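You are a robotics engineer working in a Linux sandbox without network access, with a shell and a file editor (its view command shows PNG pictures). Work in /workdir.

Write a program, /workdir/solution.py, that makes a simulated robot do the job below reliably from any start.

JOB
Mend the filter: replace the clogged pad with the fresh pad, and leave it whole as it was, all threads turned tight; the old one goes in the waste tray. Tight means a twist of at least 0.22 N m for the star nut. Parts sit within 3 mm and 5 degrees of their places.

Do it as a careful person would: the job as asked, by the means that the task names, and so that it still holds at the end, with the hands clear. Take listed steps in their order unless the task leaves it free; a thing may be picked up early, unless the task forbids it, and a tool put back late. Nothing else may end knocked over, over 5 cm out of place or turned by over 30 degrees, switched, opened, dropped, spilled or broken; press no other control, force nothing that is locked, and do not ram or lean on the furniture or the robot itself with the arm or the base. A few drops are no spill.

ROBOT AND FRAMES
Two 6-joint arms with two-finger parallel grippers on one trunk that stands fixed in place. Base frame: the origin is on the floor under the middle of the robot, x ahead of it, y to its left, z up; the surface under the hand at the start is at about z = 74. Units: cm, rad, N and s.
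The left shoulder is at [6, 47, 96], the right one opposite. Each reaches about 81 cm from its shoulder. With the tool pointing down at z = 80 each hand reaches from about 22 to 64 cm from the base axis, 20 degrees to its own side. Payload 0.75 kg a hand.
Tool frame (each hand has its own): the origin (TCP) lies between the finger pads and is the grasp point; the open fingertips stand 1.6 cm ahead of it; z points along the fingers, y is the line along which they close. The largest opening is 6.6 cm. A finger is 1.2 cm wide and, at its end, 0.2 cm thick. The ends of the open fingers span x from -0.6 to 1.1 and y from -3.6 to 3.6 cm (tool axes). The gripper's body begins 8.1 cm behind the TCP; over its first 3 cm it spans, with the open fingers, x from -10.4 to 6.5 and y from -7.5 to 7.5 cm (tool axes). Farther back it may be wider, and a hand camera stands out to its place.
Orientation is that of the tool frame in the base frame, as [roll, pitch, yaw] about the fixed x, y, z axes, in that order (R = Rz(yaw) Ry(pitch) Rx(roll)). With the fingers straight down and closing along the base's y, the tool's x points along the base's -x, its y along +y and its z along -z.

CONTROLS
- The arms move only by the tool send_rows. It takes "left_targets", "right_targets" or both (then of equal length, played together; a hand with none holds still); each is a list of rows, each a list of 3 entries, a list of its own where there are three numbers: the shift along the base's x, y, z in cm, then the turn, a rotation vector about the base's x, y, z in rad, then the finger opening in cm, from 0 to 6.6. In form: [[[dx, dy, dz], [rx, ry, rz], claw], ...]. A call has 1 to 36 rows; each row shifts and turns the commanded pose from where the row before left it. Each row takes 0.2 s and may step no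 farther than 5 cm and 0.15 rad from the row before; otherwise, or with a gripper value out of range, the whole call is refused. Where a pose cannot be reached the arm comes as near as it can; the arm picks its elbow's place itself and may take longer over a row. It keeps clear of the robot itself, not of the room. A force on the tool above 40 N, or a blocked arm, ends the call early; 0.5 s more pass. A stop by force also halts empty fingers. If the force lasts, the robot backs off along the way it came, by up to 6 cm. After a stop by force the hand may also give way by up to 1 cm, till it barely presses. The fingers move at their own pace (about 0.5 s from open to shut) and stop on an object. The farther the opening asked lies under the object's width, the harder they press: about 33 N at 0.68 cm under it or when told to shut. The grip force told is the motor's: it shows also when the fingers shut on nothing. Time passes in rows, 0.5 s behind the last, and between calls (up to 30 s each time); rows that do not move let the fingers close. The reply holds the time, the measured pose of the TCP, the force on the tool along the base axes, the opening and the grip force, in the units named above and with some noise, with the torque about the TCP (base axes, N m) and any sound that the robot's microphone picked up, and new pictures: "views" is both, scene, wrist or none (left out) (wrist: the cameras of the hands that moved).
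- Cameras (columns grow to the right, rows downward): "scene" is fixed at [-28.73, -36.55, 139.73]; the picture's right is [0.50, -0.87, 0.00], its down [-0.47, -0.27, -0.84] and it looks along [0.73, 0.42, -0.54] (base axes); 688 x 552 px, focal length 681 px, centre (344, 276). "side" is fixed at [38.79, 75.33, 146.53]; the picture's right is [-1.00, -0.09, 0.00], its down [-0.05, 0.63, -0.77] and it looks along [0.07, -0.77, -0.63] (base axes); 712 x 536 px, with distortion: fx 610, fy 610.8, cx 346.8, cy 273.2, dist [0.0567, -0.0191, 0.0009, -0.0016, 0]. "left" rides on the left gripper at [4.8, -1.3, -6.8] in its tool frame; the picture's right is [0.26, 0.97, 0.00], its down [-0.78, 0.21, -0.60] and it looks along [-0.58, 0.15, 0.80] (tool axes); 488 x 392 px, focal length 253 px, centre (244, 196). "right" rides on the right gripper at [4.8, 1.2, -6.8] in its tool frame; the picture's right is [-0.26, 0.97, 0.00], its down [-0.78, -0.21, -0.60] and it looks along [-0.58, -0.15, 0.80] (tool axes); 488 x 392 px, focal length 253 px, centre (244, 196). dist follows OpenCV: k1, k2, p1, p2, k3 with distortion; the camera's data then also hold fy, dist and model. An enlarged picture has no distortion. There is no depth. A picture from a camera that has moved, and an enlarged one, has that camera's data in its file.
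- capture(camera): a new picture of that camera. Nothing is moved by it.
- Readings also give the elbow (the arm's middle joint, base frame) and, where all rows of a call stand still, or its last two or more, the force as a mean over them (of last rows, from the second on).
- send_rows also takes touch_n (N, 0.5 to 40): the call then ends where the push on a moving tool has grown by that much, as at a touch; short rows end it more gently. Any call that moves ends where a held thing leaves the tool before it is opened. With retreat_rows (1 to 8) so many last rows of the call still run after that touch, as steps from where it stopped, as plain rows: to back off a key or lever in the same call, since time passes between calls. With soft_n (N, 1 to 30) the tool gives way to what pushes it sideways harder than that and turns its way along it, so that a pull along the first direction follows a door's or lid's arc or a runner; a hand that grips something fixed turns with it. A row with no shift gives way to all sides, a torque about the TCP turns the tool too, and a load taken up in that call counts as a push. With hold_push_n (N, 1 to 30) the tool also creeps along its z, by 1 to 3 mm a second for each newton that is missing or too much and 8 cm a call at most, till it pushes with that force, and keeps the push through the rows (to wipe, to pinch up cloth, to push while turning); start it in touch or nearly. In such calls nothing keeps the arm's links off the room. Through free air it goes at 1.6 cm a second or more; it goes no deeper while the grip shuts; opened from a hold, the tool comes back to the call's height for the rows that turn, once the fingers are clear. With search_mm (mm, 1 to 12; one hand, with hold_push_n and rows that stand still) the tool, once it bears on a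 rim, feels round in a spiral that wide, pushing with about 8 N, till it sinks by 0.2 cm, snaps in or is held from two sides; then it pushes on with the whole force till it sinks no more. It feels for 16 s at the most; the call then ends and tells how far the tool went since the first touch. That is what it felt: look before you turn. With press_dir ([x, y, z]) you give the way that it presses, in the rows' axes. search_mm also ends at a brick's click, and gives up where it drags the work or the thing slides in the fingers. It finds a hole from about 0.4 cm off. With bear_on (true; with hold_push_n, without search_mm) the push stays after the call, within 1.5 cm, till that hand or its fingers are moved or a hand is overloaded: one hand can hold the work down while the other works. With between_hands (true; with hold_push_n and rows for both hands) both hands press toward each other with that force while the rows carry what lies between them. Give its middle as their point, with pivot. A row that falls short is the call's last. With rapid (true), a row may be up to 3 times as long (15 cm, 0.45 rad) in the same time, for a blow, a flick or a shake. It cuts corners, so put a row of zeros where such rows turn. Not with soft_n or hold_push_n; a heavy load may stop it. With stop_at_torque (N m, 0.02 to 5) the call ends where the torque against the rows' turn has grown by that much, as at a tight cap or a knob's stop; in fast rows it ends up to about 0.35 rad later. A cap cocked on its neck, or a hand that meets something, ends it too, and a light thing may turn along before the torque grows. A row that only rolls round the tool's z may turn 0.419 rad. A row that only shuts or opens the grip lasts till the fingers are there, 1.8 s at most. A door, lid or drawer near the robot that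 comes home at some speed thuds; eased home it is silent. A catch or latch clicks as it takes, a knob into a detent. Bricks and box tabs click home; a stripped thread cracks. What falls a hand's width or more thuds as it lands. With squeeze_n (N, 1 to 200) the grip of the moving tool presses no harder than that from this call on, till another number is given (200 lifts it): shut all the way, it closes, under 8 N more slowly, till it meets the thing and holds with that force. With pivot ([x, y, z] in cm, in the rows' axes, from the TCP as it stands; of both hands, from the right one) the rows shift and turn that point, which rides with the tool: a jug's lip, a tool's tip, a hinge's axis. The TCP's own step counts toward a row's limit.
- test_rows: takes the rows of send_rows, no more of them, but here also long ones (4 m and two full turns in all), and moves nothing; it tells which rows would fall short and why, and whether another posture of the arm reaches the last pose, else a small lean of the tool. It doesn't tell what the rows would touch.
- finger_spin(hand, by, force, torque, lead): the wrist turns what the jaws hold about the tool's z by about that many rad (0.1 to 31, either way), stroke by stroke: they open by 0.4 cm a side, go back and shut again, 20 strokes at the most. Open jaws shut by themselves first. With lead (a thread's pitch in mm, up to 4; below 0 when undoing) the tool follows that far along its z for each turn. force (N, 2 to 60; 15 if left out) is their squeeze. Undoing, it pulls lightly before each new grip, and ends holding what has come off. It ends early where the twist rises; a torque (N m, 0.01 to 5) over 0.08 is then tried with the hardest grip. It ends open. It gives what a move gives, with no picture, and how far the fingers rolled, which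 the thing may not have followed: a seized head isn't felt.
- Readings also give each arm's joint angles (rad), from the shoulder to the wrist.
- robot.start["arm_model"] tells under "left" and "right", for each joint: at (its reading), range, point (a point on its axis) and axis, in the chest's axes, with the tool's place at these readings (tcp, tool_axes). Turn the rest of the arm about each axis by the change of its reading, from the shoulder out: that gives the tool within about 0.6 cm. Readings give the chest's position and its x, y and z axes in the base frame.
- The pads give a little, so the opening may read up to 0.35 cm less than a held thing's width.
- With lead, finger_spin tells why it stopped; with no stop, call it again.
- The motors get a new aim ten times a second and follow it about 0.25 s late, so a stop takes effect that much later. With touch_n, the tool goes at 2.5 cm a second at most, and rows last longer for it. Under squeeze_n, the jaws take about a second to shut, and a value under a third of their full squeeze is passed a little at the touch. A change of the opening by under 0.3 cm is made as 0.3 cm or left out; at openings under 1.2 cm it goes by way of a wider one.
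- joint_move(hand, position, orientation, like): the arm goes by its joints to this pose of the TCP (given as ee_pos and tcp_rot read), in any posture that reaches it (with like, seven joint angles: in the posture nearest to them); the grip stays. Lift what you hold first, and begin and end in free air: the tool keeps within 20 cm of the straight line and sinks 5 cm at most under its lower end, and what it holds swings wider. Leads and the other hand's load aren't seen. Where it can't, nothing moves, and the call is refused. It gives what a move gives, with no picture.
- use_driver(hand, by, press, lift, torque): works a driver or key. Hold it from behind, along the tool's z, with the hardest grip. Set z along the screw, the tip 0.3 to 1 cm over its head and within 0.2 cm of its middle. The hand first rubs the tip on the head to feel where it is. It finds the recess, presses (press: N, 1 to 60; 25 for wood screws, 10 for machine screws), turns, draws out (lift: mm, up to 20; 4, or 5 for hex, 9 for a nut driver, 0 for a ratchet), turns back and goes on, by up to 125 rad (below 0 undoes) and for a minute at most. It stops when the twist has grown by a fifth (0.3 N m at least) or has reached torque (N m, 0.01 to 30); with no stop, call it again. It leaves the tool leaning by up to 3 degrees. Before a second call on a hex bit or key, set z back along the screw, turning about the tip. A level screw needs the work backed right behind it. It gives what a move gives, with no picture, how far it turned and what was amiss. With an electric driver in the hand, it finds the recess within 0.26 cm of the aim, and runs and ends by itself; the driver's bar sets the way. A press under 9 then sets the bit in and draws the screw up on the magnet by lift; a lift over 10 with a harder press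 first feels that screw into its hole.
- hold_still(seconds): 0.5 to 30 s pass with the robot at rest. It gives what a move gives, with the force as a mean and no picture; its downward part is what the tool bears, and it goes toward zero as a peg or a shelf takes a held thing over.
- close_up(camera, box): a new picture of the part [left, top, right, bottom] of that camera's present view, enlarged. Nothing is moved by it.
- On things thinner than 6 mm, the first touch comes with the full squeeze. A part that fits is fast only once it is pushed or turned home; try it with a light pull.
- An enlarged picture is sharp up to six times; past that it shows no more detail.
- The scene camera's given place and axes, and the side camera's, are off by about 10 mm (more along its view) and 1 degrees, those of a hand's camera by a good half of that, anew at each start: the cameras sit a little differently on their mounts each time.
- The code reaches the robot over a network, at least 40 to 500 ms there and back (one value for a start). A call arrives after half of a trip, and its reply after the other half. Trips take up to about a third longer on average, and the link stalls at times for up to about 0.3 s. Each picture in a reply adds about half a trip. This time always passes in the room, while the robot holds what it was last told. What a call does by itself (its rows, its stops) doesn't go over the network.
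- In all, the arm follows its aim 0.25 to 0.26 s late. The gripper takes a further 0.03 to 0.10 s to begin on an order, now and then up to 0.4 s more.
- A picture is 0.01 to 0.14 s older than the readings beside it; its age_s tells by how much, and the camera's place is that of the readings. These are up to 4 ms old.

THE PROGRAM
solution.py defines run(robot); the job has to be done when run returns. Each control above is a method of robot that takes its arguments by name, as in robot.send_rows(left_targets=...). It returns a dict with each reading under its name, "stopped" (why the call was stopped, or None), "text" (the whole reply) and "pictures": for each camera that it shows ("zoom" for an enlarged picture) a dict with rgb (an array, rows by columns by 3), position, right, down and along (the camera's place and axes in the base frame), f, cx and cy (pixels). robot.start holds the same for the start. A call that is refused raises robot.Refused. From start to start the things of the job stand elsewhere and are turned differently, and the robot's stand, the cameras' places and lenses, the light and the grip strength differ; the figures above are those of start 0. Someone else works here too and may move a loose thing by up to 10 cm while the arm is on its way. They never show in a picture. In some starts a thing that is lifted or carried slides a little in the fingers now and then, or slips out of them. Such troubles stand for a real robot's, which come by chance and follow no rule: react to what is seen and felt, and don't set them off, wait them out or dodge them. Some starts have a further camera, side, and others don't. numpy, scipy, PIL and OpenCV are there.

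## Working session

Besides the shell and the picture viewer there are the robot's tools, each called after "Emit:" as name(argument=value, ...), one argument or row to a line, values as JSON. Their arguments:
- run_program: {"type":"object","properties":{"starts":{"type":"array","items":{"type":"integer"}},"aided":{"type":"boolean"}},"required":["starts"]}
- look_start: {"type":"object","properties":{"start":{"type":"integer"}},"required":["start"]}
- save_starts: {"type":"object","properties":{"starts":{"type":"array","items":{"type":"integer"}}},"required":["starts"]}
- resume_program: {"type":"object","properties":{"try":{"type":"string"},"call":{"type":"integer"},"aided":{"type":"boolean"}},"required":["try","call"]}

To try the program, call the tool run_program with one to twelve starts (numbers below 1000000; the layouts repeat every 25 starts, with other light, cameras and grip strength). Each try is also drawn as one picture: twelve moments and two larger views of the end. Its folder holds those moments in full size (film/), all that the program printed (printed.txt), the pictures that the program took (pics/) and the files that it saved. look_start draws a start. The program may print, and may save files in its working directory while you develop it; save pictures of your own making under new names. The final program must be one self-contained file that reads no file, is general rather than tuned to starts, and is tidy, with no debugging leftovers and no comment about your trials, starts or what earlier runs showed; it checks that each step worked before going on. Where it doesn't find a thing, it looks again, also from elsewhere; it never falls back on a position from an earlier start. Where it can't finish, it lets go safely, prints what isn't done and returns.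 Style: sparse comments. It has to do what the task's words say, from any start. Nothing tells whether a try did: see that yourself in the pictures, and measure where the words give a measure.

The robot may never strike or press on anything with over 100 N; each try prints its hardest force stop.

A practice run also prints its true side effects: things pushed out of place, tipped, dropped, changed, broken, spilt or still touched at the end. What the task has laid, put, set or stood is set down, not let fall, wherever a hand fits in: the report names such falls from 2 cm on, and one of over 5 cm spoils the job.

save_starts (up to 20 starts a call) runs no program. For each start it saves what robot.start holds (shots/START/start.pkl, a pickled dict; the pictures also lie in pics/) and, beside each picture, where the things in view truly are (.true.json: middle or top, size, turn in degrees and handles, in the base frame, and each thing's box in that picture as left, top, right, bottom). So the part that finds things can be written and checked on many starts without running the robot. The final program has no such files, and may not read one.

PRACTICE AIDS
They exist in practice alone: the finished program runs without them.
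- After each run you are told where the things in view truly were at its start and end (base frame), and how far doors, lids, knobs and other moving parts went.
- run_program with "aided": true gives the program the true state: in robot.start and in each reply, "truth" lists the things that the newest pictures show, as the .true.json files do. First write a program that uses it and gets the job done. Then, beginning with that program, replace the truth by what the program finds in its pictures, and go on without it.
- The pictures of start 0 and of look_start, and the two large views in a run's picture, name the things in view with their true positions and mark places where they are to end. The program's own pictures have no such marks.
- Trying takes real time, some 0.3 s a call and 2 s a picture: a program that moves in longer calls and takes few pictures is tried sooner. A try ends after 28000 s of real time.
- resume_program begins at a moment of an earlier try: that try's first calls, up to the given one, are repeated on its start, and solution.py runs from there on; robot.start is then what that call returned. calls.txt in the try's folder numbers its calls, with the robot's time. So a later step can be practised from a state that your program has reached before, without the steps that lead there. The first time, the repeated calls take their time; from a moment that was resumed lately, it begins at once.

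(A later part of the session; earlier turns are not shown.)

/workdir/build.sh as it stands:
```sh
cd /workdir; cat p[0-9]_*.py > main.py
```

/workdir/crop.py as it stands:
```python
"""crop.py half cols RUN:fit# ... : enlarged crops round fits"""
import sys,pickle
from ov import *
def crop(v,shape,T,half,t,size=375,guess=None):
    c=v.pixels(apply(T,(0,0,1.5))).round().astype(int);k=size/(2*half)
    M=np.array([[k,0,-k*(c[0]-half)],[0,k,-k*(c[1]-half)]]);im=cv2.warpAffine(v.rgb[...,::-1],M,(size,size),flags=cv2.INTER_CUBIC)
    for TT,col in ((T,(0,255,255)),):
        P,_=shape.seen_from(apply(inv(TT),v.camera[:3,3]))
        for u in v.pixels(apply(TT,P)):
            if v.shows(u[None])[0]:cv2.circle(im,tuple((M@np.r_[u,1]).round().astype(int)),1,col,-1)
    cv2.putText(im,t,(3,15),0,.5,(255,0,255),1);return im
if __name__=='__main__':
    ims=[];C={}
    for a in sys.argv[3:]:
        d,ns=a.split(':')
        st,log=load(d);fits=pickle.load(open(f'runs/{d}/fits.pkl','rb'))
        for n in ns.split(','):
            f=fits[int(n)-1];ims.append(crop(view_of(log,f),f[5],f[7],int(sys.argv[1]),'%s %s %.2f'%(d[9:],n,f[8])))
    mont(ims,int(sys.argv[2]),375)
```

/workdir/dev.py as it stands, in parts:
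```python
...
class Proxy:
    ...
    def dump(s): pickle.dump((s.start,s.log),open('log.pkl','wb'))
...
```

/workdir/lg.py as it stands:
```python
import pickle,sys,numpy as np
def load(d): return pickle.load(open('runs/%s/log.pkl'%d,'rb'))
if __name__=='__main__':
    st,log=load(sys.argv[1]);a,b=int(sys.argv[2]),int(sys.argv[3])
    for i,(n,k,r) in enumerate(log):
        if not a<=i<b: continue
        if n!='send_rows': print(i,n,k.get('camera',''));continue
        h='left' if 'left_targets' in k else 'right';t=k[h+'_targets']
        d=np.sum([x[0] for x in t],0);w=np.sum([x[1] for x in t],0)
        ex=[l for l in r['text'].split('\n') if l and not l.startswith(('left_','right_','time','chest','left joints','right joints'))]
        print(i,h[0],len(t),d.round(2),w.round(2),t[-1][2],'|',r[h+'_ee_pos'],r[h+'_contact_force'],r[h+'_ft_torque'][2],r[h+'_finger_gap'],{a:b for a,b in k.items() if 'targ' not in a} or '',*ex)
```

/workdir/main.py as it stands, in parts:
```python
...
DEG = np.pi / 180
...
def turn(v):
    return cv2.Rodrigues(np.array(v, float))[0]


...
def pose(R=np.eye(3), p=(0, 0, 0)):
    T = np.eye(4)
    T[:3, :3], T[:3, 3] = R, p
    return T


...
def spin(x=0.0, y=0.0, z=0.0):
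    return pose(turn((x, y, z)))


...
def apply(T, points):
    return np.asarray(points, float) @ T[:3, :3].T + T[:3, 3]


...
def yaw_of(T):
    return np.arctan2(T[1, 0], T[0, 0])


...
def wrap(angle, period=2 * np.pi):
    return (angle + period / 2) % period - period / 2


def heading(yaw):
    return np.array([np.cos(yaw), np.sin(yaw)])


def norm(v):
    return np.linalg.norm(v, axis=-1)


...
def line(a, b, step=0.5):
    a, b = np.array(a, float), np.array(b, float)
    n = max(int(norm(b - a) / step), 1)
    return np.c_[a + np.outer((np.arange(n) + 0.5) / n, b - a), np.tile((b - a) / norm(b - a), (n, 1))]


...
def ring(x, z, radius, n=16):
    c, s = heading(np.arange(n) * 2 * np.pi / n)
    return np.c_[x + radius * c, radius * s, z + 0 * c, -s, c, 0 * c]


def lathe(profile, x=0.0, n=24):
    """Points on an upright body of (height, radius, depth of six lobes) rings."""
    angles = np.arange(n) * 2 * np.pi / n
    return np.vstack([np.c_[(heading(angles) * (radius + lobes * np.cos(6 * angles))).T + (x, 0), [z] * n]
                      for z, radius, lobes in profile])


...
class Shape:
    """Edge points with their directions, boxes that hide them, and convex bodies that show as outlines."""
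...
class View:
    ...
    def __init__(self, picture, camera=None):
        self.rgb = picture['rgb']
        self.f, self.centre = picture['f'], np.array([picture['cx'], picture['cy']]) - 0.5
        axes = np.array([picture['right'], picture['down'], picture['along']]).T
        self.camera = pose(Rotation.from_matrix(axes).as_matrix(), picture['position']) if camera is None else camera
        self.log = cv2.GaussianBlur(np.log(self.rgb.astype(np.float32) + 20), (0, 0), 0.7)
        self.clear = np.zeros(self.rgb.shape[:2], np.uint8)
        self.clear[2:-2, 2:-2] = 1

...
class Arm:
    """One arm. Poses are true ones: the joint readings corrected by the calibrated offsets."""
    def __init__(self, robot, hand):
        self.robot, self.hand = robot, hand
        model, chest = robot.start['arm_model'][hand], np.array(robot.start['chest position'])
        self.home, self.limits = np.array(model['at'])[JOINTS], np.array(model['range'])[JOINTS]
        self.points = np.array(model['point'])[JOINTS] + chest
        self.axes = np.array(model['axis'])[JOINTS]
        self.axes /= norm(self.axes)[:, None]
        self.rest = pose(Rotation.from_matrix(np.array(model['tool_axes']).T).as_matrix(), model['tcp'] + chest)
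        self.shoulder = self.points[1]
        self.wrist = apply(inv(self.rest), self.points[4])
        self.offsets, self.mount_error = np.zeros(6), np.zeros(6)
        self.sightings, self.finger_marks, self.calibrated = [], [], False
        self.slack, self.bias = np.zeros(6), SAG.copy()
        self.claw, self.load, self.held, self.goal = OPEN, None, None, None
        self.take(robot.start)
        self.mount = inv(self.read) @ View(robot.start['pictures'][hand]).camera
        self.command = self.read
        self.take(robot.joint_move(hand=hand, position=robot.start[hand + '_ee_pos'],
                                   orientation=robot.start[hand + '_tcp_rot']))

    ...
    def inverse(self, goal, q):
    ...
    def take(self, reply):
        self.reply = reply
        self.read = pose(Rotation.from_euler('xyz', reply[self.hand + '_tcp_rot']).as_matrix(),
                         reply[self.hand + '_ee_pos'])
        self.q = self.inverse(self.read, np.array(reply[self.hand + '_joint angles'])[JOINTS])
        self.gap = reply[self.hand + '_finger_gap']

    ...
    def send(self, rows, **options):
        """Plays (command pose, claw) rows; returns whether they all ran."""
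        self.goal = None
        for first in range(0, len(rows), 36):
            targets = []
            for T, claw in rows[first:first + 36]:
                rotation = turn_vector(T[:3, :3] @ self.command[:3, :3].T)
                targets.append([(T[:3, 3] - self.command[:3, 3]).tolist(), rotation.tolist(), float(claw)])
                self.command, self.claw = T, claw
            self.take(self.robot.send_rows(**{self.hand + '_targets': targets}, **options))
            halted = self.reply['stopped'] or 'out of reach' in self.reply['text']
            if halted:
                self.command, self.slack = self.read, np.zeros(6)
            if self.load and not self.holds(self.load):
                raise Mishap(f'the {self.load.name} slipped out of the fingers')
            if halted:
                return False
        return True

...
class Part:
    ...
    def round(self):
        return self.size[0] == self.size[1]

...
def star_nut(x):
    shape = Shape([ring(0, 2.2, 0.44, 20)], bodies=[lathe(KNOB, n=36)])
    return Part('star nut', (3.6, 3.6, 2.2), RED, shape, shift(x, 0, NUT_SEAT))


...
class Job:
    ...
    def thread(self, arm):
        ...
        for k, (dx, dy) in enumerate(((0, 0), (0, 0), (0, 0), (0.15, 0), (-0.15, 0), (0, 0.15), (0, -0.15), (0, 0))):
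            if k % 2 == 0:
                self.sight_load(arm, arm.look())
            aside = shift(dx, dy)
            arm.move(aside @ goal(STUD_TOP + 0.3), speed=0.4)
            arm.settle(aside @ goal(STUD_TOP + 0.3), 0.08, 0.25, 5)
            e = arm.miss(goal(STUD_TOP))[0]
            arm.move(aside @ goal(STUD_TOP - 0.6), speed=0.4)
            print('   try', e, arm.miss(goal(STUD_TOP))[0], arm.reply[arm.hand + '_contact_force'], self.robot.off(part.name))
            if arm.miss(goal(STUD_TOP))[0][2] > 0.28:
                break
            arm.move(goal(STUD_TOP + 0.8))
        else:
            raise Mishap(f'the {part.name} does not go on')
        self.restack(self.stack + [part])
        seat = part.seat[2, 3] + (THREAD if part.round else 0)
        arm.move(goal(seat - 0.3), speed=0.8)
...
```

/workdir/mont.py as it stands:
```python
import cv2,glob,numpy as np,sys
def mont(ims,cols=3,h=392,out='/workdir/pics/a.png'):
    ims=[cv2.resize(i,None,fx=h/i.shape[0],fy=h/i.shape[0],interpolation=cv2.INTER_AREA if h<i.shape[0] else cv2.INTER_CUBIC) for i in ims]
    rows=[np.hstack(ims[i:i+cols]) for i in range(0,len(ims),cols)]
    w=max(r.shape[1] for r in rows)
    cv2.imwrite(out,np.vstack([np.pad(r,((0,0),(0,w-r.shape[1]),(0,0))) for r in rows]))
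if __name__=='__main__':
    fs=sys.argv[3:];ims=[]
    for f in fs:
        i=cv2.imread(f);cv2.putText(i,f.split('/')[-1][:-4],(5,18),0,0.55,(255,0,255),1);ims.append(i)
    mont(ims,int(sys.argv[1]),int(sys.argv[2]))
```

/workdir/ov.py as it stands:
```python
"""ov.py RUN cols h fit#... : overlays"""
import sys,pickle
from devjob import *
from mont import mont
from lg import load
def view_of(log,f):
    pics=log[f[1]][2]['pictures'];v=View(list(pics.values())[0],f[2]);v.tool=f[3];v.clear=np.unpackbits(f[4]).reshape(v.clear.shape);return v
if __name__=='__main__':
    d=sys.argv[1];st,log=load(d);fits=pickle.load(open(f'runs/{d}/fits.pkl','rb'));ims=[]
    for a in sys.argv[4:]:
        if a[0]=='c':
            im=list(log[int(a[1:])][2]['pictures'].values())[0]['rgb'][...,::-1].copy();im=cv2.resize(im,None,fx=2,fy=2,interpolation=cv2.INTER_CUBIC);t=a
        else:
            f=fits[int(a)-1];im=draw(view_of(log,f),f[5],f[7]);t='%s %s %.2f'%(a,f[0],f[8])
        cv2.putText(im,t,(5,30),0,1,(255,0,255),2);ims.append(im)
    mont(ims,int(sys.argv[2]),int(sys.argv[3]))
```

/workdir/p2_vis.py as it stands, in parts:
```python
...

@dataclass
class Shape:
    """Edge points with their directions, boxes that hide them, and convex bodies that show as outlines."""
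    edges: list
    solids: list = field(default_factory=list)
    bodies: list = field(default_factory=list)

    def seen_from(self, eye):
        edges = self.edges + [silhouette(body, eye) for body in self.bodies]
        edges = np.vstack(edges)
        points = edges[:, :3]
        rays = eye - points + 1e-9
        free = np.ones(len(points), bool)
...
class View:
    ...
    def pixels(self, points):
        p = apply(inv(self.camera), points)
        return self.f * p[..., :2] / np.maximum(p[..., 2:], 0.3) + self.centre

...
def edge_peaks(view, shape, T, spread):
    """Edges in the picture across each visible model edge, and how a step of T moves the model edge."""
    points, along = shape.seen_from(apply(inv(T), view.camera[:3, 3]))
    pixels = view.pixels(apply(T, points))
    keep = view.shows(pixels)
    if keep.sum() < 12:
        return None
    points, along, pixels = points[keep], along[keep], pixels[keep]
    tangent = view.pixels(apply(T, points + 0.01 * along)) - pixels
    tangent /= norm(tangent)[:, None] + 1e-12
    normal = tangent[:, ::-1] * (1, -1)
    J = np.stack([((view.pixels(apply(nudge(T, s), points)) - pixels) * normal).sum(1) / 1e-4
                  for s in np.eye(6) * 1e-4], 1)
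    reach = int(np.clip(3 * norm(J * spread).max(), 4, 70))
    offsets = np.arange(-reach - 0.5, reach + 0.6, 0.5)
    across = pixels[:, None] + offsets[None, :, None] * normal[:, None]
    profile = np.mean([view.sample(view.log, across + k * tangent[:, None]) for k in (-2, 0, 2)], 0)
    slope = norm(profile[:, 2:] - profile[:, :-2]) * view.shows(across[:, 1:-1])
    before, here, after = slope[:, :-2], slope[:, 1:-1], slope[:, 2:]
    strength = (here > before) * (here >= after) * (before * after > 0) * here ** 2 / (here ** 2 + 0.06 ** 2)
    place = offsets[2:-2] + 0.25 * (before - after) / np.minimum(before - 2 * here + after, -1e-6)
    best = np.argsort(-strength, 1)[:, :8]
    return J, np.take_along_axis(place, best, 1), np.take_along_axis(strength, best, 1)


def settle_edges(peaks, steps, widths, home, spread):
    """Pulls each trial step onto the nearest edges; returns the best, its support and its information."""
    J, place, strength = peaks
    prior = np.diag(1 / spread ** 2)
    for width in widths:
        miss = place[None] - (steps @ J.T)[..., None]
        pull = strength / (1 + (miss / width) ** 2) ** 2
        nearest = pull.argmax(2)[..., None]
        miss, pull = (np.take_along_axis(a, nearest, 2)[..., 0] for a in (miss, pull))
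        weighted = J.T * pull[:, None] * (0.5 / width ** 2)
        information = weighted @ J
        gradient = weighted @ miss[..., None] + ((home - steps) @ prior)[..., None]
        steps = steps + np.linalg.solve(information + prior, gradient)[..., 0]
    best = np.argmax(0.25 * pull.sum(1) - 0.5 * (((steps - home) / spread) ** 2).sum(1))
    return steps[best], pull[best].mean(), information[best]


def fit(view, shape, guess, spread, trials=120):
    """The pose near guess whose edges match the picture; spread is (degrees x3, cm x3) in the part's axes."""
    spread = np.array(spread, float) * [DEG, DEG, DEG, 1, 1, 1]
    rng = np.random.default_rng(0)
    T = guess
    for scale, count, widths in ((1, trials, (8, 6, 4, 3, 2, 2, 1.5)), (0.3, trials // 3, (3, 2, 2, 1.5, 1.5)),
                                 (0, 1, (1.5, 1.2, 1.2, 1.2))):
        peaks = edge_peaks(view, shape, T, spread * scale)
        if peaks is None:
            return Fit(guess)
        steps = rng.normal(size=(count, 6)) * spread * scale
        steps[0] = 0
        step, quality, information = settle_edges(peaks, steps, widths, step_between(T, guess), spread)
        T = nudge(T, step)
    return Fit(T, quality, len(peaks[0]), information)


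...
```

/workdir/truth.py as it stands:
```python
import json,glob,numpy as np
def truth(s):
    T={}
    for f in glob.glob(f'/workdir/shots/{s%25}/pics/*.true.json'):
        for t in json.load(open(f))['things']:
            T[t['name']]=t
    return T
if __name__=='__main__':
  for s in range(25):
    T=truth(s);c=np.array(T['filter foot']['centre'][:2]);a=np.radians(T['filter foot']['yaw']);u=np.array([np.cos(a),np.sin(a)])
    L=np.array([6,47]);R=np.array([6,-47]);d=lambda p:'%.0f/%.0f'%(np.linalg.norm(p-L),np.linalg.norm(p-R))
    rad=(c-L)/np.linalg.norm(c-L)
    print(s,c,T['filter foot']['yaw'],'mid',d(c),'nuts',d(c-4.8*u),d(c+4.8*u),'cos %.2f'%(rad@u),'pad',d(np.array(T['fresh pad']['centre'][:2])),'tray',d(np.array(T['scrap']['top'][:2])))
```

View /workdir/pics/a.png

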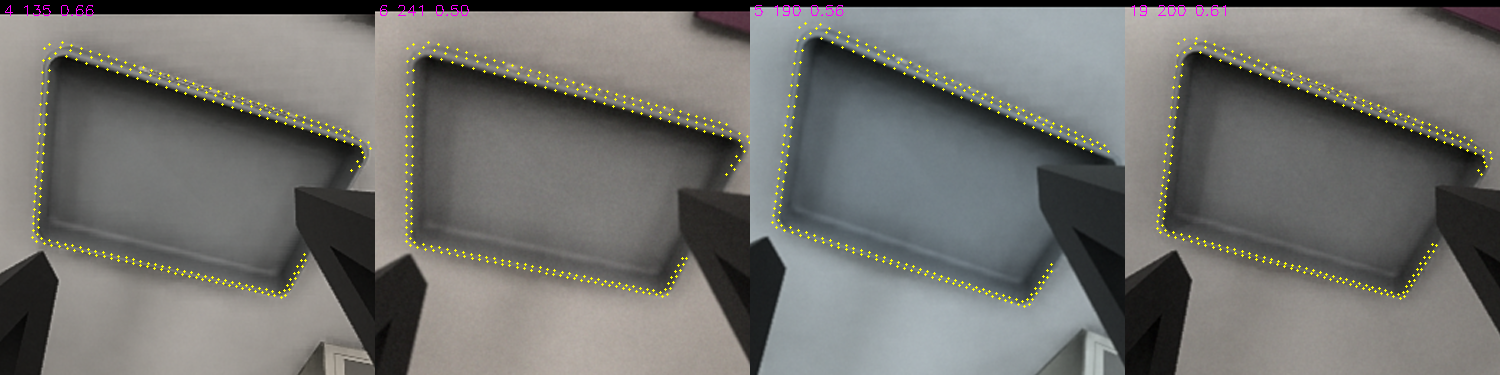

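```bash
cd /workdir && cat > fr3.py <<'E'
"""replays logs: q_cmd - q_read per call -> pickle"""
import pickle,sys,glob
from main import *
from lg import load
np.set_printoptions(precision=1,suppress=True,linewidth=200)
class R:
    def __init__(s,st):s.start=st
    def joint_move(s,**k):return s.start
def replay(d):
    st,log=load(d);A={h:Arm(R(st),h) for h in('left','right')};out={'left':[],'right':[]};qc={}
    for i,(n,k,r) in enumerate(log):
        if n=='joint_move':a=A[k['hand']];a.take(r);a.command=pose(Rotation.from_euler('xyz',k['orientation']).as_matrix(),k['position']);qc[a.hand]=a.inverse(a.command,a.q)
        if n!='send_rows':continue
        h='left' if 'left_targets' in k else 'right';a=A[h];path=[qc[h]];q0=a.q
        for dp,dr,c in k[h+'_targets']:
            a.command=pose(turn(dr)@a.command[:3,:3],a.command[:3,3]+dp);path.append(a.inverse(a.command,path[-1]))
        a.take(r);qc[h]=path[-1];halt=bool(r['stopped'] or 'out of reach' in r['text'])
        out[h].append(dict(i=i,path=np.array(path),q0=q0,q=a.q,claw=c,gap=a.gap,halt=halt,T=a.read,F=r[h+'_contact_force']))
        if halt:a.command=a.read;qc[h]=a.q
    return out
if __name__=='__main__':
    D={}
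    for d in sorted(glob.glob('runs/%s_*'%sys.argv[1])):
        D[d[5:]]=replay(d[5:])
    pickle.dump(D,open('/tmp/fr.pkl','wb'))
E
python3 fr3.py 015 && cat > /tmp/f4.py <<'E'
import pickle,numpy as np
np.set_printoptions(precision=1,suppress=True,linewidth=200)
D=pickle.load(open('/tmp/fr.pkl','rb'))
for d,o in D.items():
  for h,L in o.items():
    X=[];Y=[]
    for c in L:
        if c['halt'] or c['claw']==0 or len(c['path'])<3:continue
        p=c['path'];v=p[-1]-p[-2];v2=p[-1]-p[-3]
        s=np.sign(v)*(np.abs(v)>0.008)*(np.sign(v)==np.sign(v2))
        X.append((s,c['q']));Y.append(p[-1]-c['q'])
    if len(X)<15:continue
    S=np.array([x[0] for x in X]);Q=np.array([x[1] for x in X]);Y=np.array(Y)*1000;res=[]
    for j in range(6):
        m=S[:,j]!=0;A=np.c_[np.ones(m.sum()),S[m,j]];w=np.ones(m.sum())
        for _ in range(5):
            x=np.linalg.lstsq(A*w[:,None],Y[m,j]*w,rcond=None)[0];r=Y[m,j]-A@x;w=1/np.sqrt(1+(r/3)**2)
        res.append((*x,1.48*np.median(np.abs(r))))
    res=np.array(res);print(d[9:].ljust(3),h[0],len(X),'bias',res[:,0],'fric',res[:,1],'sd',res[:,2])
E
python3 /tmp/f4.py
```

```text
1   l 52 bias [  2.   -6.4 -15.3   0.   -4.3   1.6] fric [ 1.9  4.9  7.5  0.   0.9 10.9] sd [ 2.5  6.1 14.   nan  7.5  3.4]
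10  l 77 bias [ -3.  -12.   -5.9   0.   -6.3  -1.5] fric [6.1 6.2 7.2 0.  1.6 7.7] sd [2.4 8.8 9.7 nan 7.4 4.4]
10  r 57 bias [ -0.5 -23.5 -13.3   0.    3.5   1.2] fric [-0.6 13.6  9.7  0.   3.7  7.7] sd [3.1 4.8 5.6 nan 4.8 5. ]
14  l 28 bias [ 0.8 -8.6 -8.6  0.  -4.1  0.8] fric [ 3.9  7.8 13.7  0.   5.3  8.4] sd [3.9 2.3 4.2 nan 4.7 4.7]
14  r 65 bias [ -6.2 -13.8  -3.8   1.1  -4.4  -2.6] fric [ 7.1  4.7  4.6  2.   1.  10.8] sd [4.5 7.4 8.1 0.  5.4 3.5]
16  l 101 bias [ 2.8 -4.4 -6.7 37.6 -9.1 -3.3] fric [ 4.8  8.6  7.6 25.2 -0.1  4.6] sd [ 3.2  6.1  5.5 44.6  5.2  6.7]
16  r 17 bias [ -1.1 -13.  -11.3   0.    0.7   1.5] fric [ 6.9  4.9 12.5  0.   3.7  8. ] sd [1.7 4.5 7.4 nan 6.  4.4]
19  l 81 bias [  0.7  -6.3 -10.8   0.8  -9.6  -0.5] fric [ 2.3  6.9  6.8 -0.8  2.5  5.7] sd [2.8 8.4 6.9 0.  6.1 4.1]
19  r 56 bias [ -4.5 -24.   -5.7  -0.9  -1.1   0.3] fric [ 4.2 12.1 12.4  0.9  4.3  4.5] sd [2.7 5.  8.2 2.1 4.5 2.7]
2   l 81 bias [ -4.5  -8.7 -11.2   0.   -9.1  -2.2] fric [ 4.  10.6  8.4  0.  -3.1  7.9] sd [ 9.7 16.4 10.5  nan 10.2  3.5]
2   r 55 bias [ -0.8 -14.  -10.2   1.7  -0.8  -2.3] fric [ 4.3 11.7  6.1  1.7  3.1  3.6] sd [3.  3.3 4.5 0.  3.5 3. ]
23  l 157 bias [-1.6 -3.2 10.6  0.  -7.9  1.8] fric [ 6.6  4.2 10.5  0.   0.7 10. ] sd [ 8.6 10.2 11.7  nan  9.3  8.5]
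23  r 93 bias [ 0.1 -7.8 -8.9  0.  -0.5 -4.1] fric [ 3.   5.7 10.2  0.   1.9  6.9] sd [4.2 5.9 8.  nan 6.2 7.1]
24  l 74 bias [  2.8  -3.9 -13.2  -1.2  -6.1   1.7] fric [-0.4  8.2  5.8  5.3  0.7 10.2] sd [1.2 8.7 7.2 0.9 7.3 4.6]
24  r 41 bias [  1.  -15.2 -14.2   0.    2.7  -0.4] fric [ 3.8 11.4 10.4  0.   2.5  6.4] sd [1.4 2.7 4.6 nan 4.7 2. ]
4   l 80 bias [  0.5 -12.2  -7.4   0.  -14.    1.1] fric [ 3.6 11.4  9.4  0.   0.4  7.6] sd [ 0.9  6.6  6.   nan 11.4  5. ]
4   r 45 bias [ -1.5 -17.4 -14.8   0.    3.5  -2.2] fric [ 2.9 12.1 11.1  0.   3.9  8.7] sd [2.7 3.6 3.8 nan 2.3 4.4]
5   l 74 bias [ -1.3 -10.2  -7.6   0.  -11.7  -1.7] fric [ 5.  10.8  8.5  0.  -0.4  7.7] sd [ 1.6  4.8  6.3  nan 10.1  3.5]
5   r 56 bias [ -0.6 -13.2 -11.1   3.1   1.1  -1.6] fric [ 4.3  7.8 10.9  3.1  2.9  6. ] sd [2.5 3.4 6.  2.9 3.6 4.7]
6   l 74 bias [ -3.2  -9.3  -6.9   0.  -15.8  -6.8] fric [ 4.4  4.4  9.7  0.  -1.9  8.5] sd [3.1 3.7 7.9 nan 9.7 4.2]
6   r 67 bias [  0.6 -20.4 -10.9   0.3  -1.5   4.1] fric [ 2.8 13.1  8.7  0.3  1.7  8.3] sd [1.9 4.4 5.6 0.  4.2 1.4]
9   l 50 bias [-3.6 -8.6 -5.4  0.  -4.9 -9.3] fric [ 4.9  3.3 11.6  0.   4.   8. ] sd [3.8 5.  5.5 nan 5.5 4.4]
9   r 23 bias [ -4.6  -8.9 -12.8   0.    2.8  -5.7] fric [ 4.1  4.2 13.   0.   5.   8.2] sd [2.4 2.4 5.6 nan 4.3 3.9]
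numpy/_core/fromnumeric.py:3860: RuntimeWarning: Mean of empty slice.
  return _methods._mean(a, axis=axis, dtype=dtype,
numpy/_core/_methods.py:144: RuntimeWarning: invalid value encountered in scalar divide
  ret = ret.dtype.type(ret / rcount)
```

```bash
cd /workdir && cat > /tmp/f5.py <<'E'
import pickle,numpy as np,sys
np.set_printoptions(precision=0,suppress=True,linewidth=200)
D=pickle.load(open('/tmp/fr.pkl','rb'))
n=0
for c in D[sys.argv[1]][sys.argv[2]]:
    p=c['path']
    if len(p)<6 or c['claw']==0 or np.abs(p[-1]-p[0])[:5].max()<0.03:continue
    n+=1
    if n%2:continue
    print(c['i'],(p[-1]-c['q'])*1000,(p[-1]-p[-3])*1000,c['T'][:3,3],(c['q']*57.3))
E
python3 /tmp/f5.py 015_start5 left
```

```text
9 [ -6.  -7. -18.   3.   2. -11.] [ -16.   11.  -20.    2.    4. -245.] [ 43.  21. 102.] [ 35.  17.  76.   0.  86. -91.]
13 [-5. -6. -3. -2. -3. -8.] [ -17.    6.   52.   -1.  -58. -239.] [39. 18. 94.] [41. 17. 90.  0. 72. 33.]
17 [ -4. -10. -16.   1.   1. -11.] [  -0.   11.  -22.    1.   11. -237.] [43. 18. 95.] [  39.   22.   79.    1.   77. -152.]
38 [  4.  -6. -19.   2.   2.  -4.] [  61.  158. -178.    2.   24.  -49.] [37. 17. 91.] [44. 18. 95.  1. 66. -2.]
48 [  6.  -5. -21.  -1.   3.  -8.] [  72.  166. -207.    4.   44.  -48.] [38. 20. 97.] [40. 11. 93.  1. 74. -2.]
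121 [  3. -24.   0.   1.  -1.   4.] [  89. -121.   98.    1.   22.   15.] [38. 20. 97.] [40. 11. 93.  1. 74. -2.]
193 [  1. -22.  -7.   3. -16.   6.] [123. -41. -36.   0.  61.  85.] [38. 20. 97.] [40. 11. 92.  0. 75. -2.]
209 [  3.   2. -12.   3.  -8. -11.] [  55.  112. -219.    3.  115. -148.] [38. 20. 97.] [40. 11. 93.  1. 74. -2.]
225 [  4.   2. -10.   1. -16.  -2.] [124.  24. -82.   4.  65. -33.] [38. 20. 97.] [40. 11. 93.  1. 74. -2.]
248 [  4.  -2.  -9.   2. -12.  -1.] [  91.  129. -225.    7.  105.  -70.] [38. 20. 97.] [40. 11. 93.  1. 74. -2.]
264 [  9.  -3.  -3.  -0. -17.   7.] [ 129.   45. -103.    2.   59.    9.] [38. 20. 97.] [40. 12. 92.  1. 75. -2.]
280 [ -5. -11.  15.   2. -18.  -1.] [-222.  -84.   29.   -2.   55.  -38.] [29. 42. 99.] [ 12. -23. 127.   0.  74.  -2.]
```

```bash
cd /workdir && cat > /tmp/f6.py <<'E'
import sys,glob,re,collections;sys.path.insert(0,'/workdir')
from lg import load
C=collections.Counter()
for d in sorted(glob.glob('runs/%s_*'%sys.argv[1])):
    st,log=load(d[5:])
    for i,(n,k,r) in enumerate(log):
        for l in r['text'].split('\n'):
            if l and not l.startswith(('left_','right_','time','chest','left joints','right joints')):
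                C[(n,re.sub(r'[-\d.]+','#',l)[:170])]+=1
for k,v in C.most_common(20):print(v,k)
E
python3 /tmp/f6.py 015; cat > /tmp/f5.py <<'E'
import pickle,numpy as np,sys
np.set_printoptions(precision=0,suppress=True,linewidth=200)
D=pickle.load(open('/tmp/fr.pkl','rb'))
for c in D[sys.argv[1]][sys.argv[2]]:
    p=c['path']
    if int(sys.argv[3])<=c['i']<int(sys.argv[4]):print(c['i'],len(p)-1,c['claw'],(p[-1]-c['q'])*1000,(p[-1]-p[0])*1000,np.array(c['F']))
E
python3 /tmp/f5.py 015_start5 left 121 150
```

```text
1346 ('capture', 'taken')
25 ('close_up', '# times; it has an f, cx and cy of its own')
6 ('send_rows', "right hand out of reach, approached as far as the arm can: row # (row #: the arm would meet the robot's body; short by # cm and # rad)")
2 ('send_rows', 'stopped in row # (left hand): the held thing left the tool; the commanded pose is now the measured one')
1 ('send_rows', 'stopped in row # (right hand): the held thing left the tool; the commanded pose is now the measured one')
121 12 6.6 [  3. -24.   0.   1.  -1.   4.] [ 235. -527.  319.    6.  226.    9.] [ 6. -4. -0.]
123 26 5.2 [ 6. -3.  1.  1. -8. -4.] [   44.   368.  -252.    -3.   -97. -2710.] [1. 1. 3.]
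125 4 5.2 [ 5. -2.  0.  3. -9. -4.] [ -1.  32.  45.   2. -77.  -1.] [ 1. -0.  3.]
126 1 5.2 [ 4. -1. -3.  5. -5. -4.] [-0.  3.  1.  1. -5.  1.] [ 1. -1.  3.]
127 1 5.2 [ 5. -2. -2.  3. -6. -1.] [ 0.  0. -0. -0.  0.  2.] [ 1. -1.  2.]
129 2 0.0 [ 4. -2. -2.  3. -6.  0.] [0. 0. 0. 0. 0. 0.] [-1.  1.  3.]
130 1 0.0 [  1. -15.  -9.  -0.  -4.   1.] [ -3. -13.  -6.  -3.   2.   1.] [-2.  1. -4.]
131 14 0.0 [  3. -18.  -4.   4.  -8.  18.] [  -0.   -2.   -1.    1.    3. 5399.] [ 0. -0.  0.]
132 1 0.0 [  1. -15.  -8.  -2.  -5.   2.] [ -2.   2.  -5.  -4.   4. -17.] [-4.  4. -4.]
133 2 5.2 [  1. -16.  -6.  -1.  -9.   1.] [0. 0. 0. 0. 0. 0.] [-1.  1. -0.]
134 14 5.2 [  1. -15.  -7.  -3.  -7.  -6.] [    0.     0.    -0.    -1.     0. -5378.] [ 1. -2. -0.]
136 2 0.0 [ -1. -15.  -7.  -3.  -7.   2.] [0. 0. 0. 0. 0. 0.] [-1.  2. -1.]
137 1 0.0 [  1. -15.  -9.  -0.  -4.   1.] [ 2. -0. -2.  3.  4. -1.] [-1.  1.  0.]
138 14 0.0 [  3. -18.  -5.   2.  -9.  22.] [  -0.   -1.   -1.    1.    3. 5399.] [ 0.  0. -1.]
139 1 0.0 [  1. -15.  -9.   0.  -4.  -1.] [ -2.   2.  -4.  -2.   5. -21.] [-1.  1.  0.]
140 2 5.2 [  1. -15.  -8.  -2. -10.   0.] [0. 0. 0. 0. 0. 0.] [-1.  1. -1.]
141 14 5.2 [  1. -15.  -8.   1.  -8. -12.] [    0.     0.    -0.    -1.     0. -5380.] [-1.  0. -2.]
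143 1 5.2 [  2. -28. -11.  -2.  -4.  -1.] [  0. -16.  -2.   5.  -5.  -5.] [ 4. -5. -3.]
144 2 0.0 [  2. -25. -11.   1.  -3.   4.] [0. 0. 0. 0. 0. 0.] [ 0.  0. -2.]
145 1 0.0 [  1. -16.  -8.  -0.  -4.   1.] [-1. 10.  2. -1. -1. -3.] [-1.  0.  1.]
146 14 0.0 [  0. -16.  -8.  -0.  -3.  17.] [  -0.   -1.   -1.    1.    3. 5399.] [-1.  0. -0.]
147 1 0.0 [  1. -17.  -6.   0.  -7.  -8.] [  1.   1.  -0.   0.  -0. -16.] [-1. -0. -0.]
148 2 5.2 [  0. -15.  -7.  -1. -12.  -2.] [0. 0. 0. 0. 0. 0.] [-1.  1. -1.]
149 14 5.2 [  0. -17.  -4.   3. -12.  -9.] [    0.     0.    -0.    -1.     0. -5380.] [ 0. -1. -1.]
```

```bash
cd /workdir && python3 /tmp/f5.py 015_start10 right 425 455; python3 lg.py 015_start10 432 436 | cut -c1-200; grep -n "fit#18[01]" runs/015_start10/printed.txt;  python3 ov.py 015_start10 3 400 181 110 111
```

```text
425 1 0.0 [ -2. -25. -14.  -2.   3.  -1.] [ -8. -21.  -7.   6.  12. -15.] [-4. -3. -0.]
426 2 6.6 [ -1. -24. -12.  -2.   1.  -1.] [0. 0. 0. 0. 0. 0.] [-3. -2.  0.]
427 3 6.6 [ -1. -48.  -3.   2.  -0.  -7.] [ -0. -86. -21.   2.  91.  -6.] [ 1.  2. -4.]
428 6 6.6 [ -0. -34. -21.   3.   5.  -6.] [  -1. -126. -133.    0.  259.   -4.] [ 0. -0. -3.]
429 7 6.6 [ -0.  -7. -27.   0.  11. -14.] [-375.   34.  -52.    9.   21. -765.] [-10.  -4.  -1.]
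431 6 6.6 [ -3. -41.  -7.   0.  14.  -4.] [ 356. -165.  253.   -3. -100.   10.] [ 7.  6. -0.]
433 14 6.6 [ -1. -14.  -4.  -3.   5.   0.] [  19.  317.  -16.    3. -277.  756.] [-0. -1.  2.]
435 1 6.6 [ -3. -31.  -5.  -6.  -0.  -7.] [-10. -14.  -8.  -8.   9. -10.] [-4. -4.  1.]
436 1 6.6 [  7. -43.   2.  -3.   4.  -0.] [ 12. -13.   9.   2. -10.   7.] [ 6.  7. -3.]
437 1 6.6 [  2. -42.  -3.  -0.   9.   0.] [ 2. -2.  3.  4.  7.  4.] [ 6.  6. -4.]
438 1 6.6 [ -6. -38. -18.   0.   9.  -9.] [-11.   4. -19.  -0.   2. -12.] [-0.  1. -3.]
439 2 6.6 [ -5.  -1. -15.  -0.  10.  -7.] [ -0.  46.   6.   0. -30.  -0.] [0. 0. 1.]
441 7 6.6 [ -3. -34. -26.  -4.  12.  -2.] [  -0. -240. -121.   -0.  316.   -0.] [ 1.  1. -4.]
442 7 6.6 [ -5. -36.  -4.  -4.   5. -11.] [ -20. -103.  154.   -5.  -18. -756.] [ 6.  6. -1.]
444 14 6.6 [  3. -13.   2.   2.  -2.   3.] [  28.  320.  -24.    6. -272.  766.] [0. 1. 3.]
446 2 6.6 [  3. -11.  -4.  -2.   2.   3.] [ -1.  23.   2.   0. -25.  -1.] [1. 1. 2.]
447 1 6.6 [  4. -13. -17.   1.   3.  -1.] [  2.   4. -17.  -5.  -1.   1.] [-6. -6.  2.]
448 2 0.0 [  4. -14. -15.  -1.   6.   1.] [0. 0. 0. 0. 0. 0.] [-3. -4.  3.]
449 1 0.0 [ -0. -26. -11.  -3.   5.  -2.] [ -5. -12.   4.  -2.  -1.  -4.] [1. 1. 0.]
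450 3 0.0 [  0. -39. -19.  -2.  12.  -4.] [ -0. -50. -11.   0.  43.  -1.] [ 2.  2. -5.]
452 18 0.0 [ -1.  -8. -21.  -0.   4. -11.] [-586.   63. -525.    3.  493. -976.] [-12.  -3.  -2.]
432 capture right
433 r 14 [  1.36   2.58 -15.26] [-0.02  0.05 -0.74] 6.6 | [42.17, -11.56, 77.18] [-0.1, -0.6, 1.7] -0.02 6.6 
434 capture right
435 r 1 [ 0.71 -0.22  0.93] [ 0.   -0.01  0.  ] 6.6 | [42.43, -11.98, 77.19] [-3.7, -3.7, 1.0] -0.1 6.6 
318:  fit#180 c433 spot clogged pad q0.87 n132 [0.5 0.2 0.2] [ 0.08  0.05 -0.04]
319:  fit#181 c435 clogged pad q0.82 n99 [0.3 0.1 0.1] [0.03 0.09 0.12]
```

View /workdir/pics/a.png

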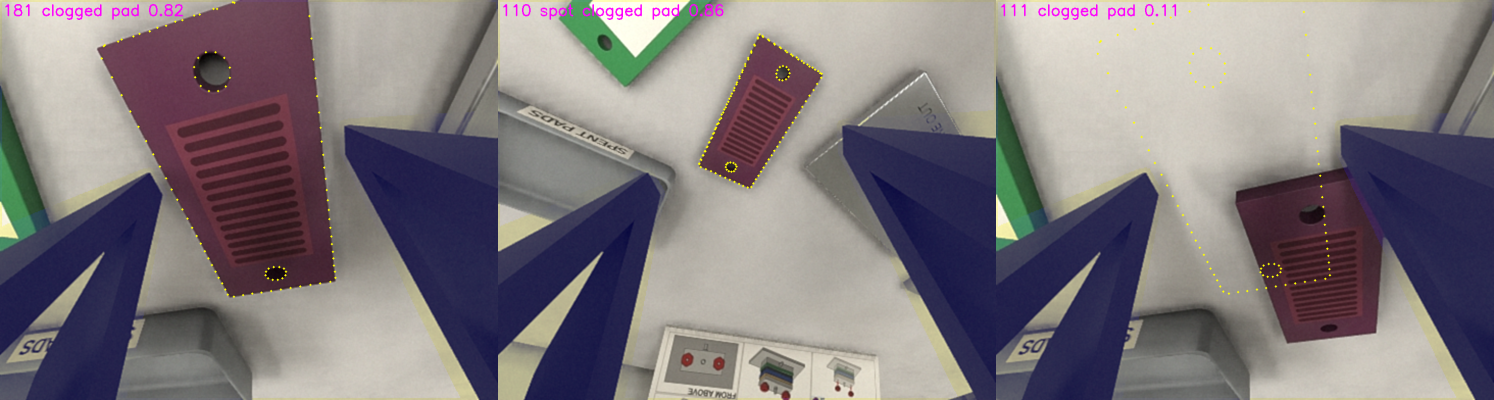

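```bash
cd /workdir
python3 - <<'E'
s=open('p2_vis.py').read()
s=s.replace('''@dataclass
class Fit:
    pose: np.ndarray
    quality: float = 0.0
    seen: int = 0
    information: np.ndarray = None
''','''@dataclass
class Fit:
    """Quality is the share of the visible edges that the picture bears out, extent their length in the picture."""
    pose: np.ndarray
    quality: float = 0.0
    extent: float = 0.0
    information: np.ndarray = None

    @property
    def support(self):
        return self.extent * (self.quality - 0.3)
''')
s=s.replace('''    best = np.argsort(-strength, 1)[:, :8]
    return J, np.take_along_axis(place, best, 1), np.take_along_axis(strength, best, 1)
''','''    best = np.argsort(-strength, 1)[:, :8]
    weight = 1 / np.exp(-(norm(pixels[:, None] - pixels) / 4) ** 2).sum(1)
    return J, np.take_along_axis(place, best, 1), np.take_along_axis(strength, best, 1), weight
''')
s=s.replace("    J, place, strength = peaks\n","    J, place, strength, weight = peaks\n")
s=s.replace("weighted = J.T * pull[:, None] * (0.5 / width ** 2)","weighted = J.T * (pull * weight)[:, None] * (0.8 / width ** 2)")
s=s.replace("best = np.argmax(0.25 * pull.sum(1) - 0.5","best = np.argmax(0.4 * pull @ weight - 0.5")
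s=s.replace("return steps[best], pull[best].mean(), information[best]","return steps[best], pull[best] @ weight / weight.sum(), information[best]")
s=s.replace("returns the best, its support and its information","returns the best, its quality and its information")
s=s.replace("return Fit(T, quality, len(peaks[0]), information)","return Fit(T, quality, peaks[3].sum(), information)")
open('p2_vis.py','w').write(s)
E
sh build.sh; cat > t3.py <<'E'
import sys,pickle,glob,itertools
from ov import *
from truth import truth
from multiprocessing import Pool
def one(d):
    cv2.setNumThreads(1);st,log=load(d);fits=pickle.load(open(f'runs/{d}/fits.pkl','rb'));out=[]
    t=truth(int(d.split('start')[1]))['filter foot'];k=0
    for c,g in itertools.groupby([f for f in fits if f[0]=='spot filter'],key=lambda f:f[1]):
        g=list(g);k+=1
        if k>14:break
        v=view_of(log,g[0]);good=[];bad=[]
        ref=max(g,key=lambda f:f[8]*(norm(f[7][:2,3]-t['centre'][:2])<(2.5 if k<3 else 6))*(abs(wrap(yaw_of(f[7])-t['yaw']*DEG,np.pi))<.15))[7]
        for f in g:
            r=fit(v,f[5],f[6],(3,3,5,.8,.8,1) if k<3 else (1.5,1.5,3,.5,.5,.3),200)
            (good if norm(apply(r.pose,(0,0,6))-apply(ref,(0,0,6)))<.7 else bad).append(r)
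        f=lambda L:'%2.0f/%3.0f'%(max(L,key=lambda r:r.support).quality*100,max(r.support for r in L)) if L else '--'
        out.append(f(good)+':'+(f(bad) if bad else ''))
    return d[9:]+' '+'  '.join(out)
if __name__=='__main__':
    for r in Pool(2).imap(one,[d[5:] for d in sorted(glob.glob('runs/015_*'))]):print(r,flush=True)
E
time python3 t3.py
```

```text
1 72/ 63:  74/ 66:  74/ 66:  70/ 59:  73/ 70:  66/ 60:37/ 12  66/ 60:38/ 14  66/ 60:  65/ 59:36/ 11  65/ 59:37/ 12  67/ 62:  65/ 60:37/ 13  65/ 59:37/ 13  66/ 61:
10 72/ 64:  71/ 65:  72/ 65:  75/ 65:  73/ 67:  74/ 72:  62/ 53:41/ 17  65/ 53:50/ 25  68/ 63:48/ 26  67/ 57:47/ 22
14 68/ 41:  61/ 39:37/  7  61/ 34:41/  9  75/ 64:  59/ 35:45/ 18  76/ 66:  59/ 36:47/ 20  61/ 34:35/  4  56/ 30:34/  6
16 --:62/ 34  73/ 45:  72/ 44:  68/ 42:  71/ 49:  69/ 60:  67/ 50:41/  9  67/ 51:40/  8  56/ 34:26/ -3  67/ 51:41/  9  67/ 51:41/ 10  61/ 40:27/ -2  69/ 54:40/  9  71/ 56:40/  9
19 75/ 68:70/ 30  74/ 77:  75/ 69:  75/ 69:  74/ 70:  72/ 76:  64/ 62:  60/ 49:50/ 12  61/ 56:51/ 34  65/ 54:56/ 35
2 64/ 37:  71/ 50:  73/ 52:  70/ 48:  73/ 54:45/ 20  71/ 55:  70/ 53:  68/ 60:  68/ 54:  68/ 59:  65/ 52:
23 61/ 39:44/ 14  60/ 38:51/ 19  60/ 37:48/ 20  61/ 39:47/ 20  58/ 37:43/ 13  61/ 38:48/ 17  --:56/ 36  70/ 52:48/ 26  73/ 54:65/ 10  39/ 13:40/ 14  --:35/  6  16/-14:24/ -5  36/  8:10/-21  18/-14:36/  4
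24 74/ 55:  77/ 63:  76/ 60:46/ 15  76/ 60:47/ 16  70/ 48:  77/ 62:46/ 15  76/ 60:47/ 16  71/ 49:  75/ 60:47/ 16  76/ 61:47/ 15  70/ 47:  76/ 62:  74/ 63:  73/ 60:
4 62/ 34:55/ 18  74/ 67:  74/ 55:48/ 16  75/ 55:43/ 17  67/ 42:60/ 19  74/ 63:  70/ 52:  74/ 61:  65/ 54:  67/ 52:  72/ 65:  64/ 47:48/ 23
5 72/ 45:  71/ 49:  73/ 51:  73/ 52:  70/ 51:39/ 13  67/ 58:  69/ 54:38/ 12  72/ 58:35/  6  71/ 56:  70/ 55:36/  8  70/ 63:  70/ 56:
6 21/ -2:27/ -0  78/ 70:  77/ 71:59/ 25  73/ 67:  74/ 70:  74/ 73:  68/ 64:  64/ 52:46/ 21  71/ 69:  65/ 52:56/ 34
9 56/ 26:60/ 15  27/ -4:40/  6  63/ 51:46/ 25  70/ 59:48/ 24  71/ 59:52/ 21  63/ 37:57/ 16  57/ 41:27/ -3  70/ 62:53/ 33
real	0m38.060s
user	1m3.519s
sys	0m4.806s
```

```bash
cd /workdir && cat > t4.py <<'E'
import sys,pickle,glob,itertools
from ov import *
from multiprocessing import Pool
cv2.setNumThreads(1)
V=[]
for d in [d[5:] for d in sorted(glob.glob('runs/015_*'))]:
    st,log=load(d);fits=pickle.load(open(f'runs/{d}/fits.pkl','rb'))
    F=[f for f in fits if f[0]=='star nut' and f[8]>.35]
    for f in F[0:18:6]:V.append((view_of(log,f),f[7]))
def hexa(corner,flat,z):
    a=np.arange(6)*np.pi/3;d=np.pi/6-np.arccos(min(flat/corner,1))
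    a=np.r_[a-d,a+d]
    return np.c_[(corner*heading(a)).T,[z]*12]
def shape(p):
    corner,flat,low,high,top,hole=p
    return Shape([ring(0,2.2,hole,20)],bodies=[np.vstack([hexa(corner,flat,low),hexa(corner,flat,high),lathe(((2.2,top,0),(low-.17,top,0)))])])
def score(p):
    sh=shape(p) if p else star_nut(0).shape
    q=[max(fit(v,sh,T@spin(z=k*np.pi/9),(.7,.7,7,.25,.25,.15),30).quality for k in range(3)) for v,T in V]
    return p,round(np.mean(q),3),np.sort(q)[:4].round(2)
if __name__=='__main__':
    P=[None]+eval(sys.argv[1])
    for r in Pool(2).imap(score,P):print(r)
E
time python3 t4.py "[(1.8,1.6,.97,2.02,1.58,.44),(1.8,1.56,.97,2.02,1.56,.44),(1.8,1.64,.97,2.02,1.58,.44),(1.85,1.62,.97,2.02,1.58,.44),(1.76,1.6,.97,2.02,1.58,.44),(1.8,1.6,.8,2.02,1.58,.44),(1.8,1.6,1.15,2.02,1.58,.44),(1.8,1.6,.97,2.1,1.58,.44),(1.8,1.6,.97,2.02,1.58,.42)]"
```

```text
(None, np.float64(0.791), array([0.68, 0.69, 0.71, 0.74]))
((1.8, 1.6, 0.97, 2.02, 1.58, 0.44), np.float64(0.701), array([0.59, 0.6 , 0.63, 0.63]))
((1.8, 1.56, 0.97, 2.02, 1.56, 0.44), np.float64(0.618), array([0.53, 0.53, 0.55, 0.55]))
((1.8, 1.64, 0.97, 2.02, 1.58, 0.44), np.float64(0.773), array([0.67, 0.69, 0.69, 0.71]))
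((1.85, 1.62, 0.97, 2.02, 1.58, 0.44), np.float64(0.655), array([0.57, 0.57, 0.58, 0.59]))
((1.76, 1.6, 0.97, 2.02, 1.58, 0.44), np.float64(0.761), array([0.62, 0.63, 0.65, 0.65]))
((1.8, 1.6, 0.8, 2.02, 1.58, 0.44), np.float64(0.717), array([0.62, 0.63, 0.66, 0.66]))
((1.8, 1.6, 1.15, 2.02, 1.58, 0.44), np.float64(0.689), array([0.56, 0.58, 0.61, 0.61]))
((1.8, 1.6, 0.97, 2.1, 1.58, 0.44), np.float64(0.66), array([0.56, 0.57, 0.6 , 0.61]))
((1.8, 1.6, 0.97, 2.02, 1.58, 0.42), np.float64(0.733), array([0.63, 0.65, 0.66, 0.67]))
real	0m5.450s
user	0m8.493s
sys	0m0.459s
```

```bash
cd /workdir && cat > /tmp/f7.py <<'E'
import pickle,numpy as np,cv2
D=pickle.load(open('/tmp/fr.pkl','rb'))
im=np.full((760,1500,3),255,np.uint8)
for n,j in enumerate((0,1,2,4)):
  for row in (0,1):
    ox,oy=190+375*n,190+380*row;k=5.5
    cv2.line(im,(ox-170,oy),(ox+170,oy),(0,0,0));cv2.line(im,(ox,oy-170),(ox,oy+170),(0,0,0));cv2.line(im,(ox-170,oy+170),(ox+170,oy-170),(200,200,200))
    for t in range(-30,31,10):cv2.circle(im,(int(ox+t*k),oy),2,(0,0,0),-1)
    for d,o in D.items():
      for h,L in o.items():
        for a,c in zip(L,L[1:]):
            if c['claw']==0 or a['claw']==0 or len(c['path'])>2 or c['halt'] or c['claw']!=a['claw']:continue
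            prev=a['path'][-1][j]-a['path'][max(-3,-len(a['path']))][j];dq=(c['q'][j]-a['q'][j])*1000;dc=(c['path'][-1][j]-c['path'][0][j])*1000
            if (len(a['path'])>2)==bool(row) or abs(prev)<.004:continue
            s=np.sign(prev)
            cv2.circle(im,(int(ox+dc*s*k),int(oy-dq*s*k)),2,(0,0,255) if s>0 else (255,0,0),-1)
cv2.imwrite('/workdir/pics/a.png',im)
E
python3 /tmp/f7.py
```

```text
(no output)
```

View /workdir/pics/a.png

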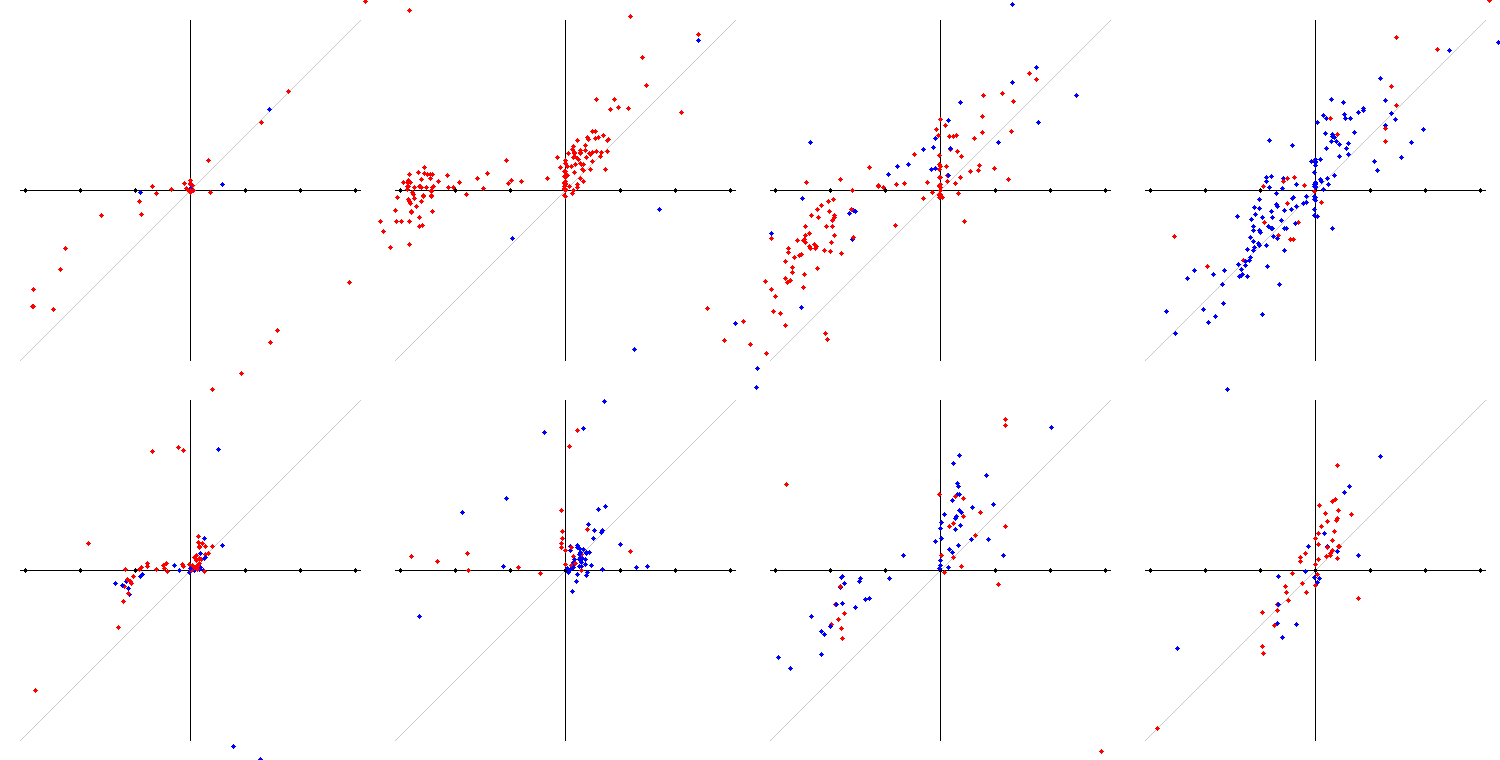

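```bash
cd /workdir && cat > /tmp/f8.py <<'E'
import sys,glob,pickle,numpy as np;sys.path.insert(0,'/workdir')
from lg import load
np.set_printoptions(precision=2,suppress=True,linewidth=200)
for d in sorted(glob.glob('runs/015_*')):
    st,log=load(d[5:]);X=[];Y=[]
    for (n,k,r),(n2,k2,r2),(n3,k3,r3) in zip(log,log[1:],log[2:]):
        if n=='send_rows' and n2=='capture' and k2['camera']!='scene':
            h='left' if 'left_targets' in k else 'right'
            if h!=k2['camera']:continue
            if h+'_ee_pos' in r2:
                X.append([r2['time']-r['time'],np.linalg.norm(np.array(r2[h+'_ee_pos'])-r[h+'_ee_pos']),len(k[h+'_targets'])])
        if n=='send_rows' and n2=='send_rows':
            h='left' if 'left_targets' in k else 'right'
            if h+'_targets' in k2 and len(k2[h+'_targets'])==1:Y.append(r2['time']-r['time'])
    if not X: print(log[6][2].keys());break
    X=np.array(X);print(d[14:],len(X),'dt',np.median(X[:,0]).round(2),'move',np.percentile(X[:,1],(25,50,75,95)),'1row call',np.median(Y).round(2))
E
python3 /tmp/f8.py
```

```text
dict_keys(['stopped', 'text', 'time', 'left_ee_pos', 'left_tcp_rot', 'left_contact_force', 'left_ft_torque', 'left_finger_gap', 'left_grasp_force', 'left_joint angles', 'left_elbow', 'right_ee_pos', 'right_tcp_rot', 'right_contact_force', 'right_ft_torque', 'right_finger_gap', 'right_grasp_force', 'right_joint angles', 'right_elbow', "left joints allow a turn about the tool's z of", 'chest position', 'chest axes', 'truth', 'pictures'])
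```

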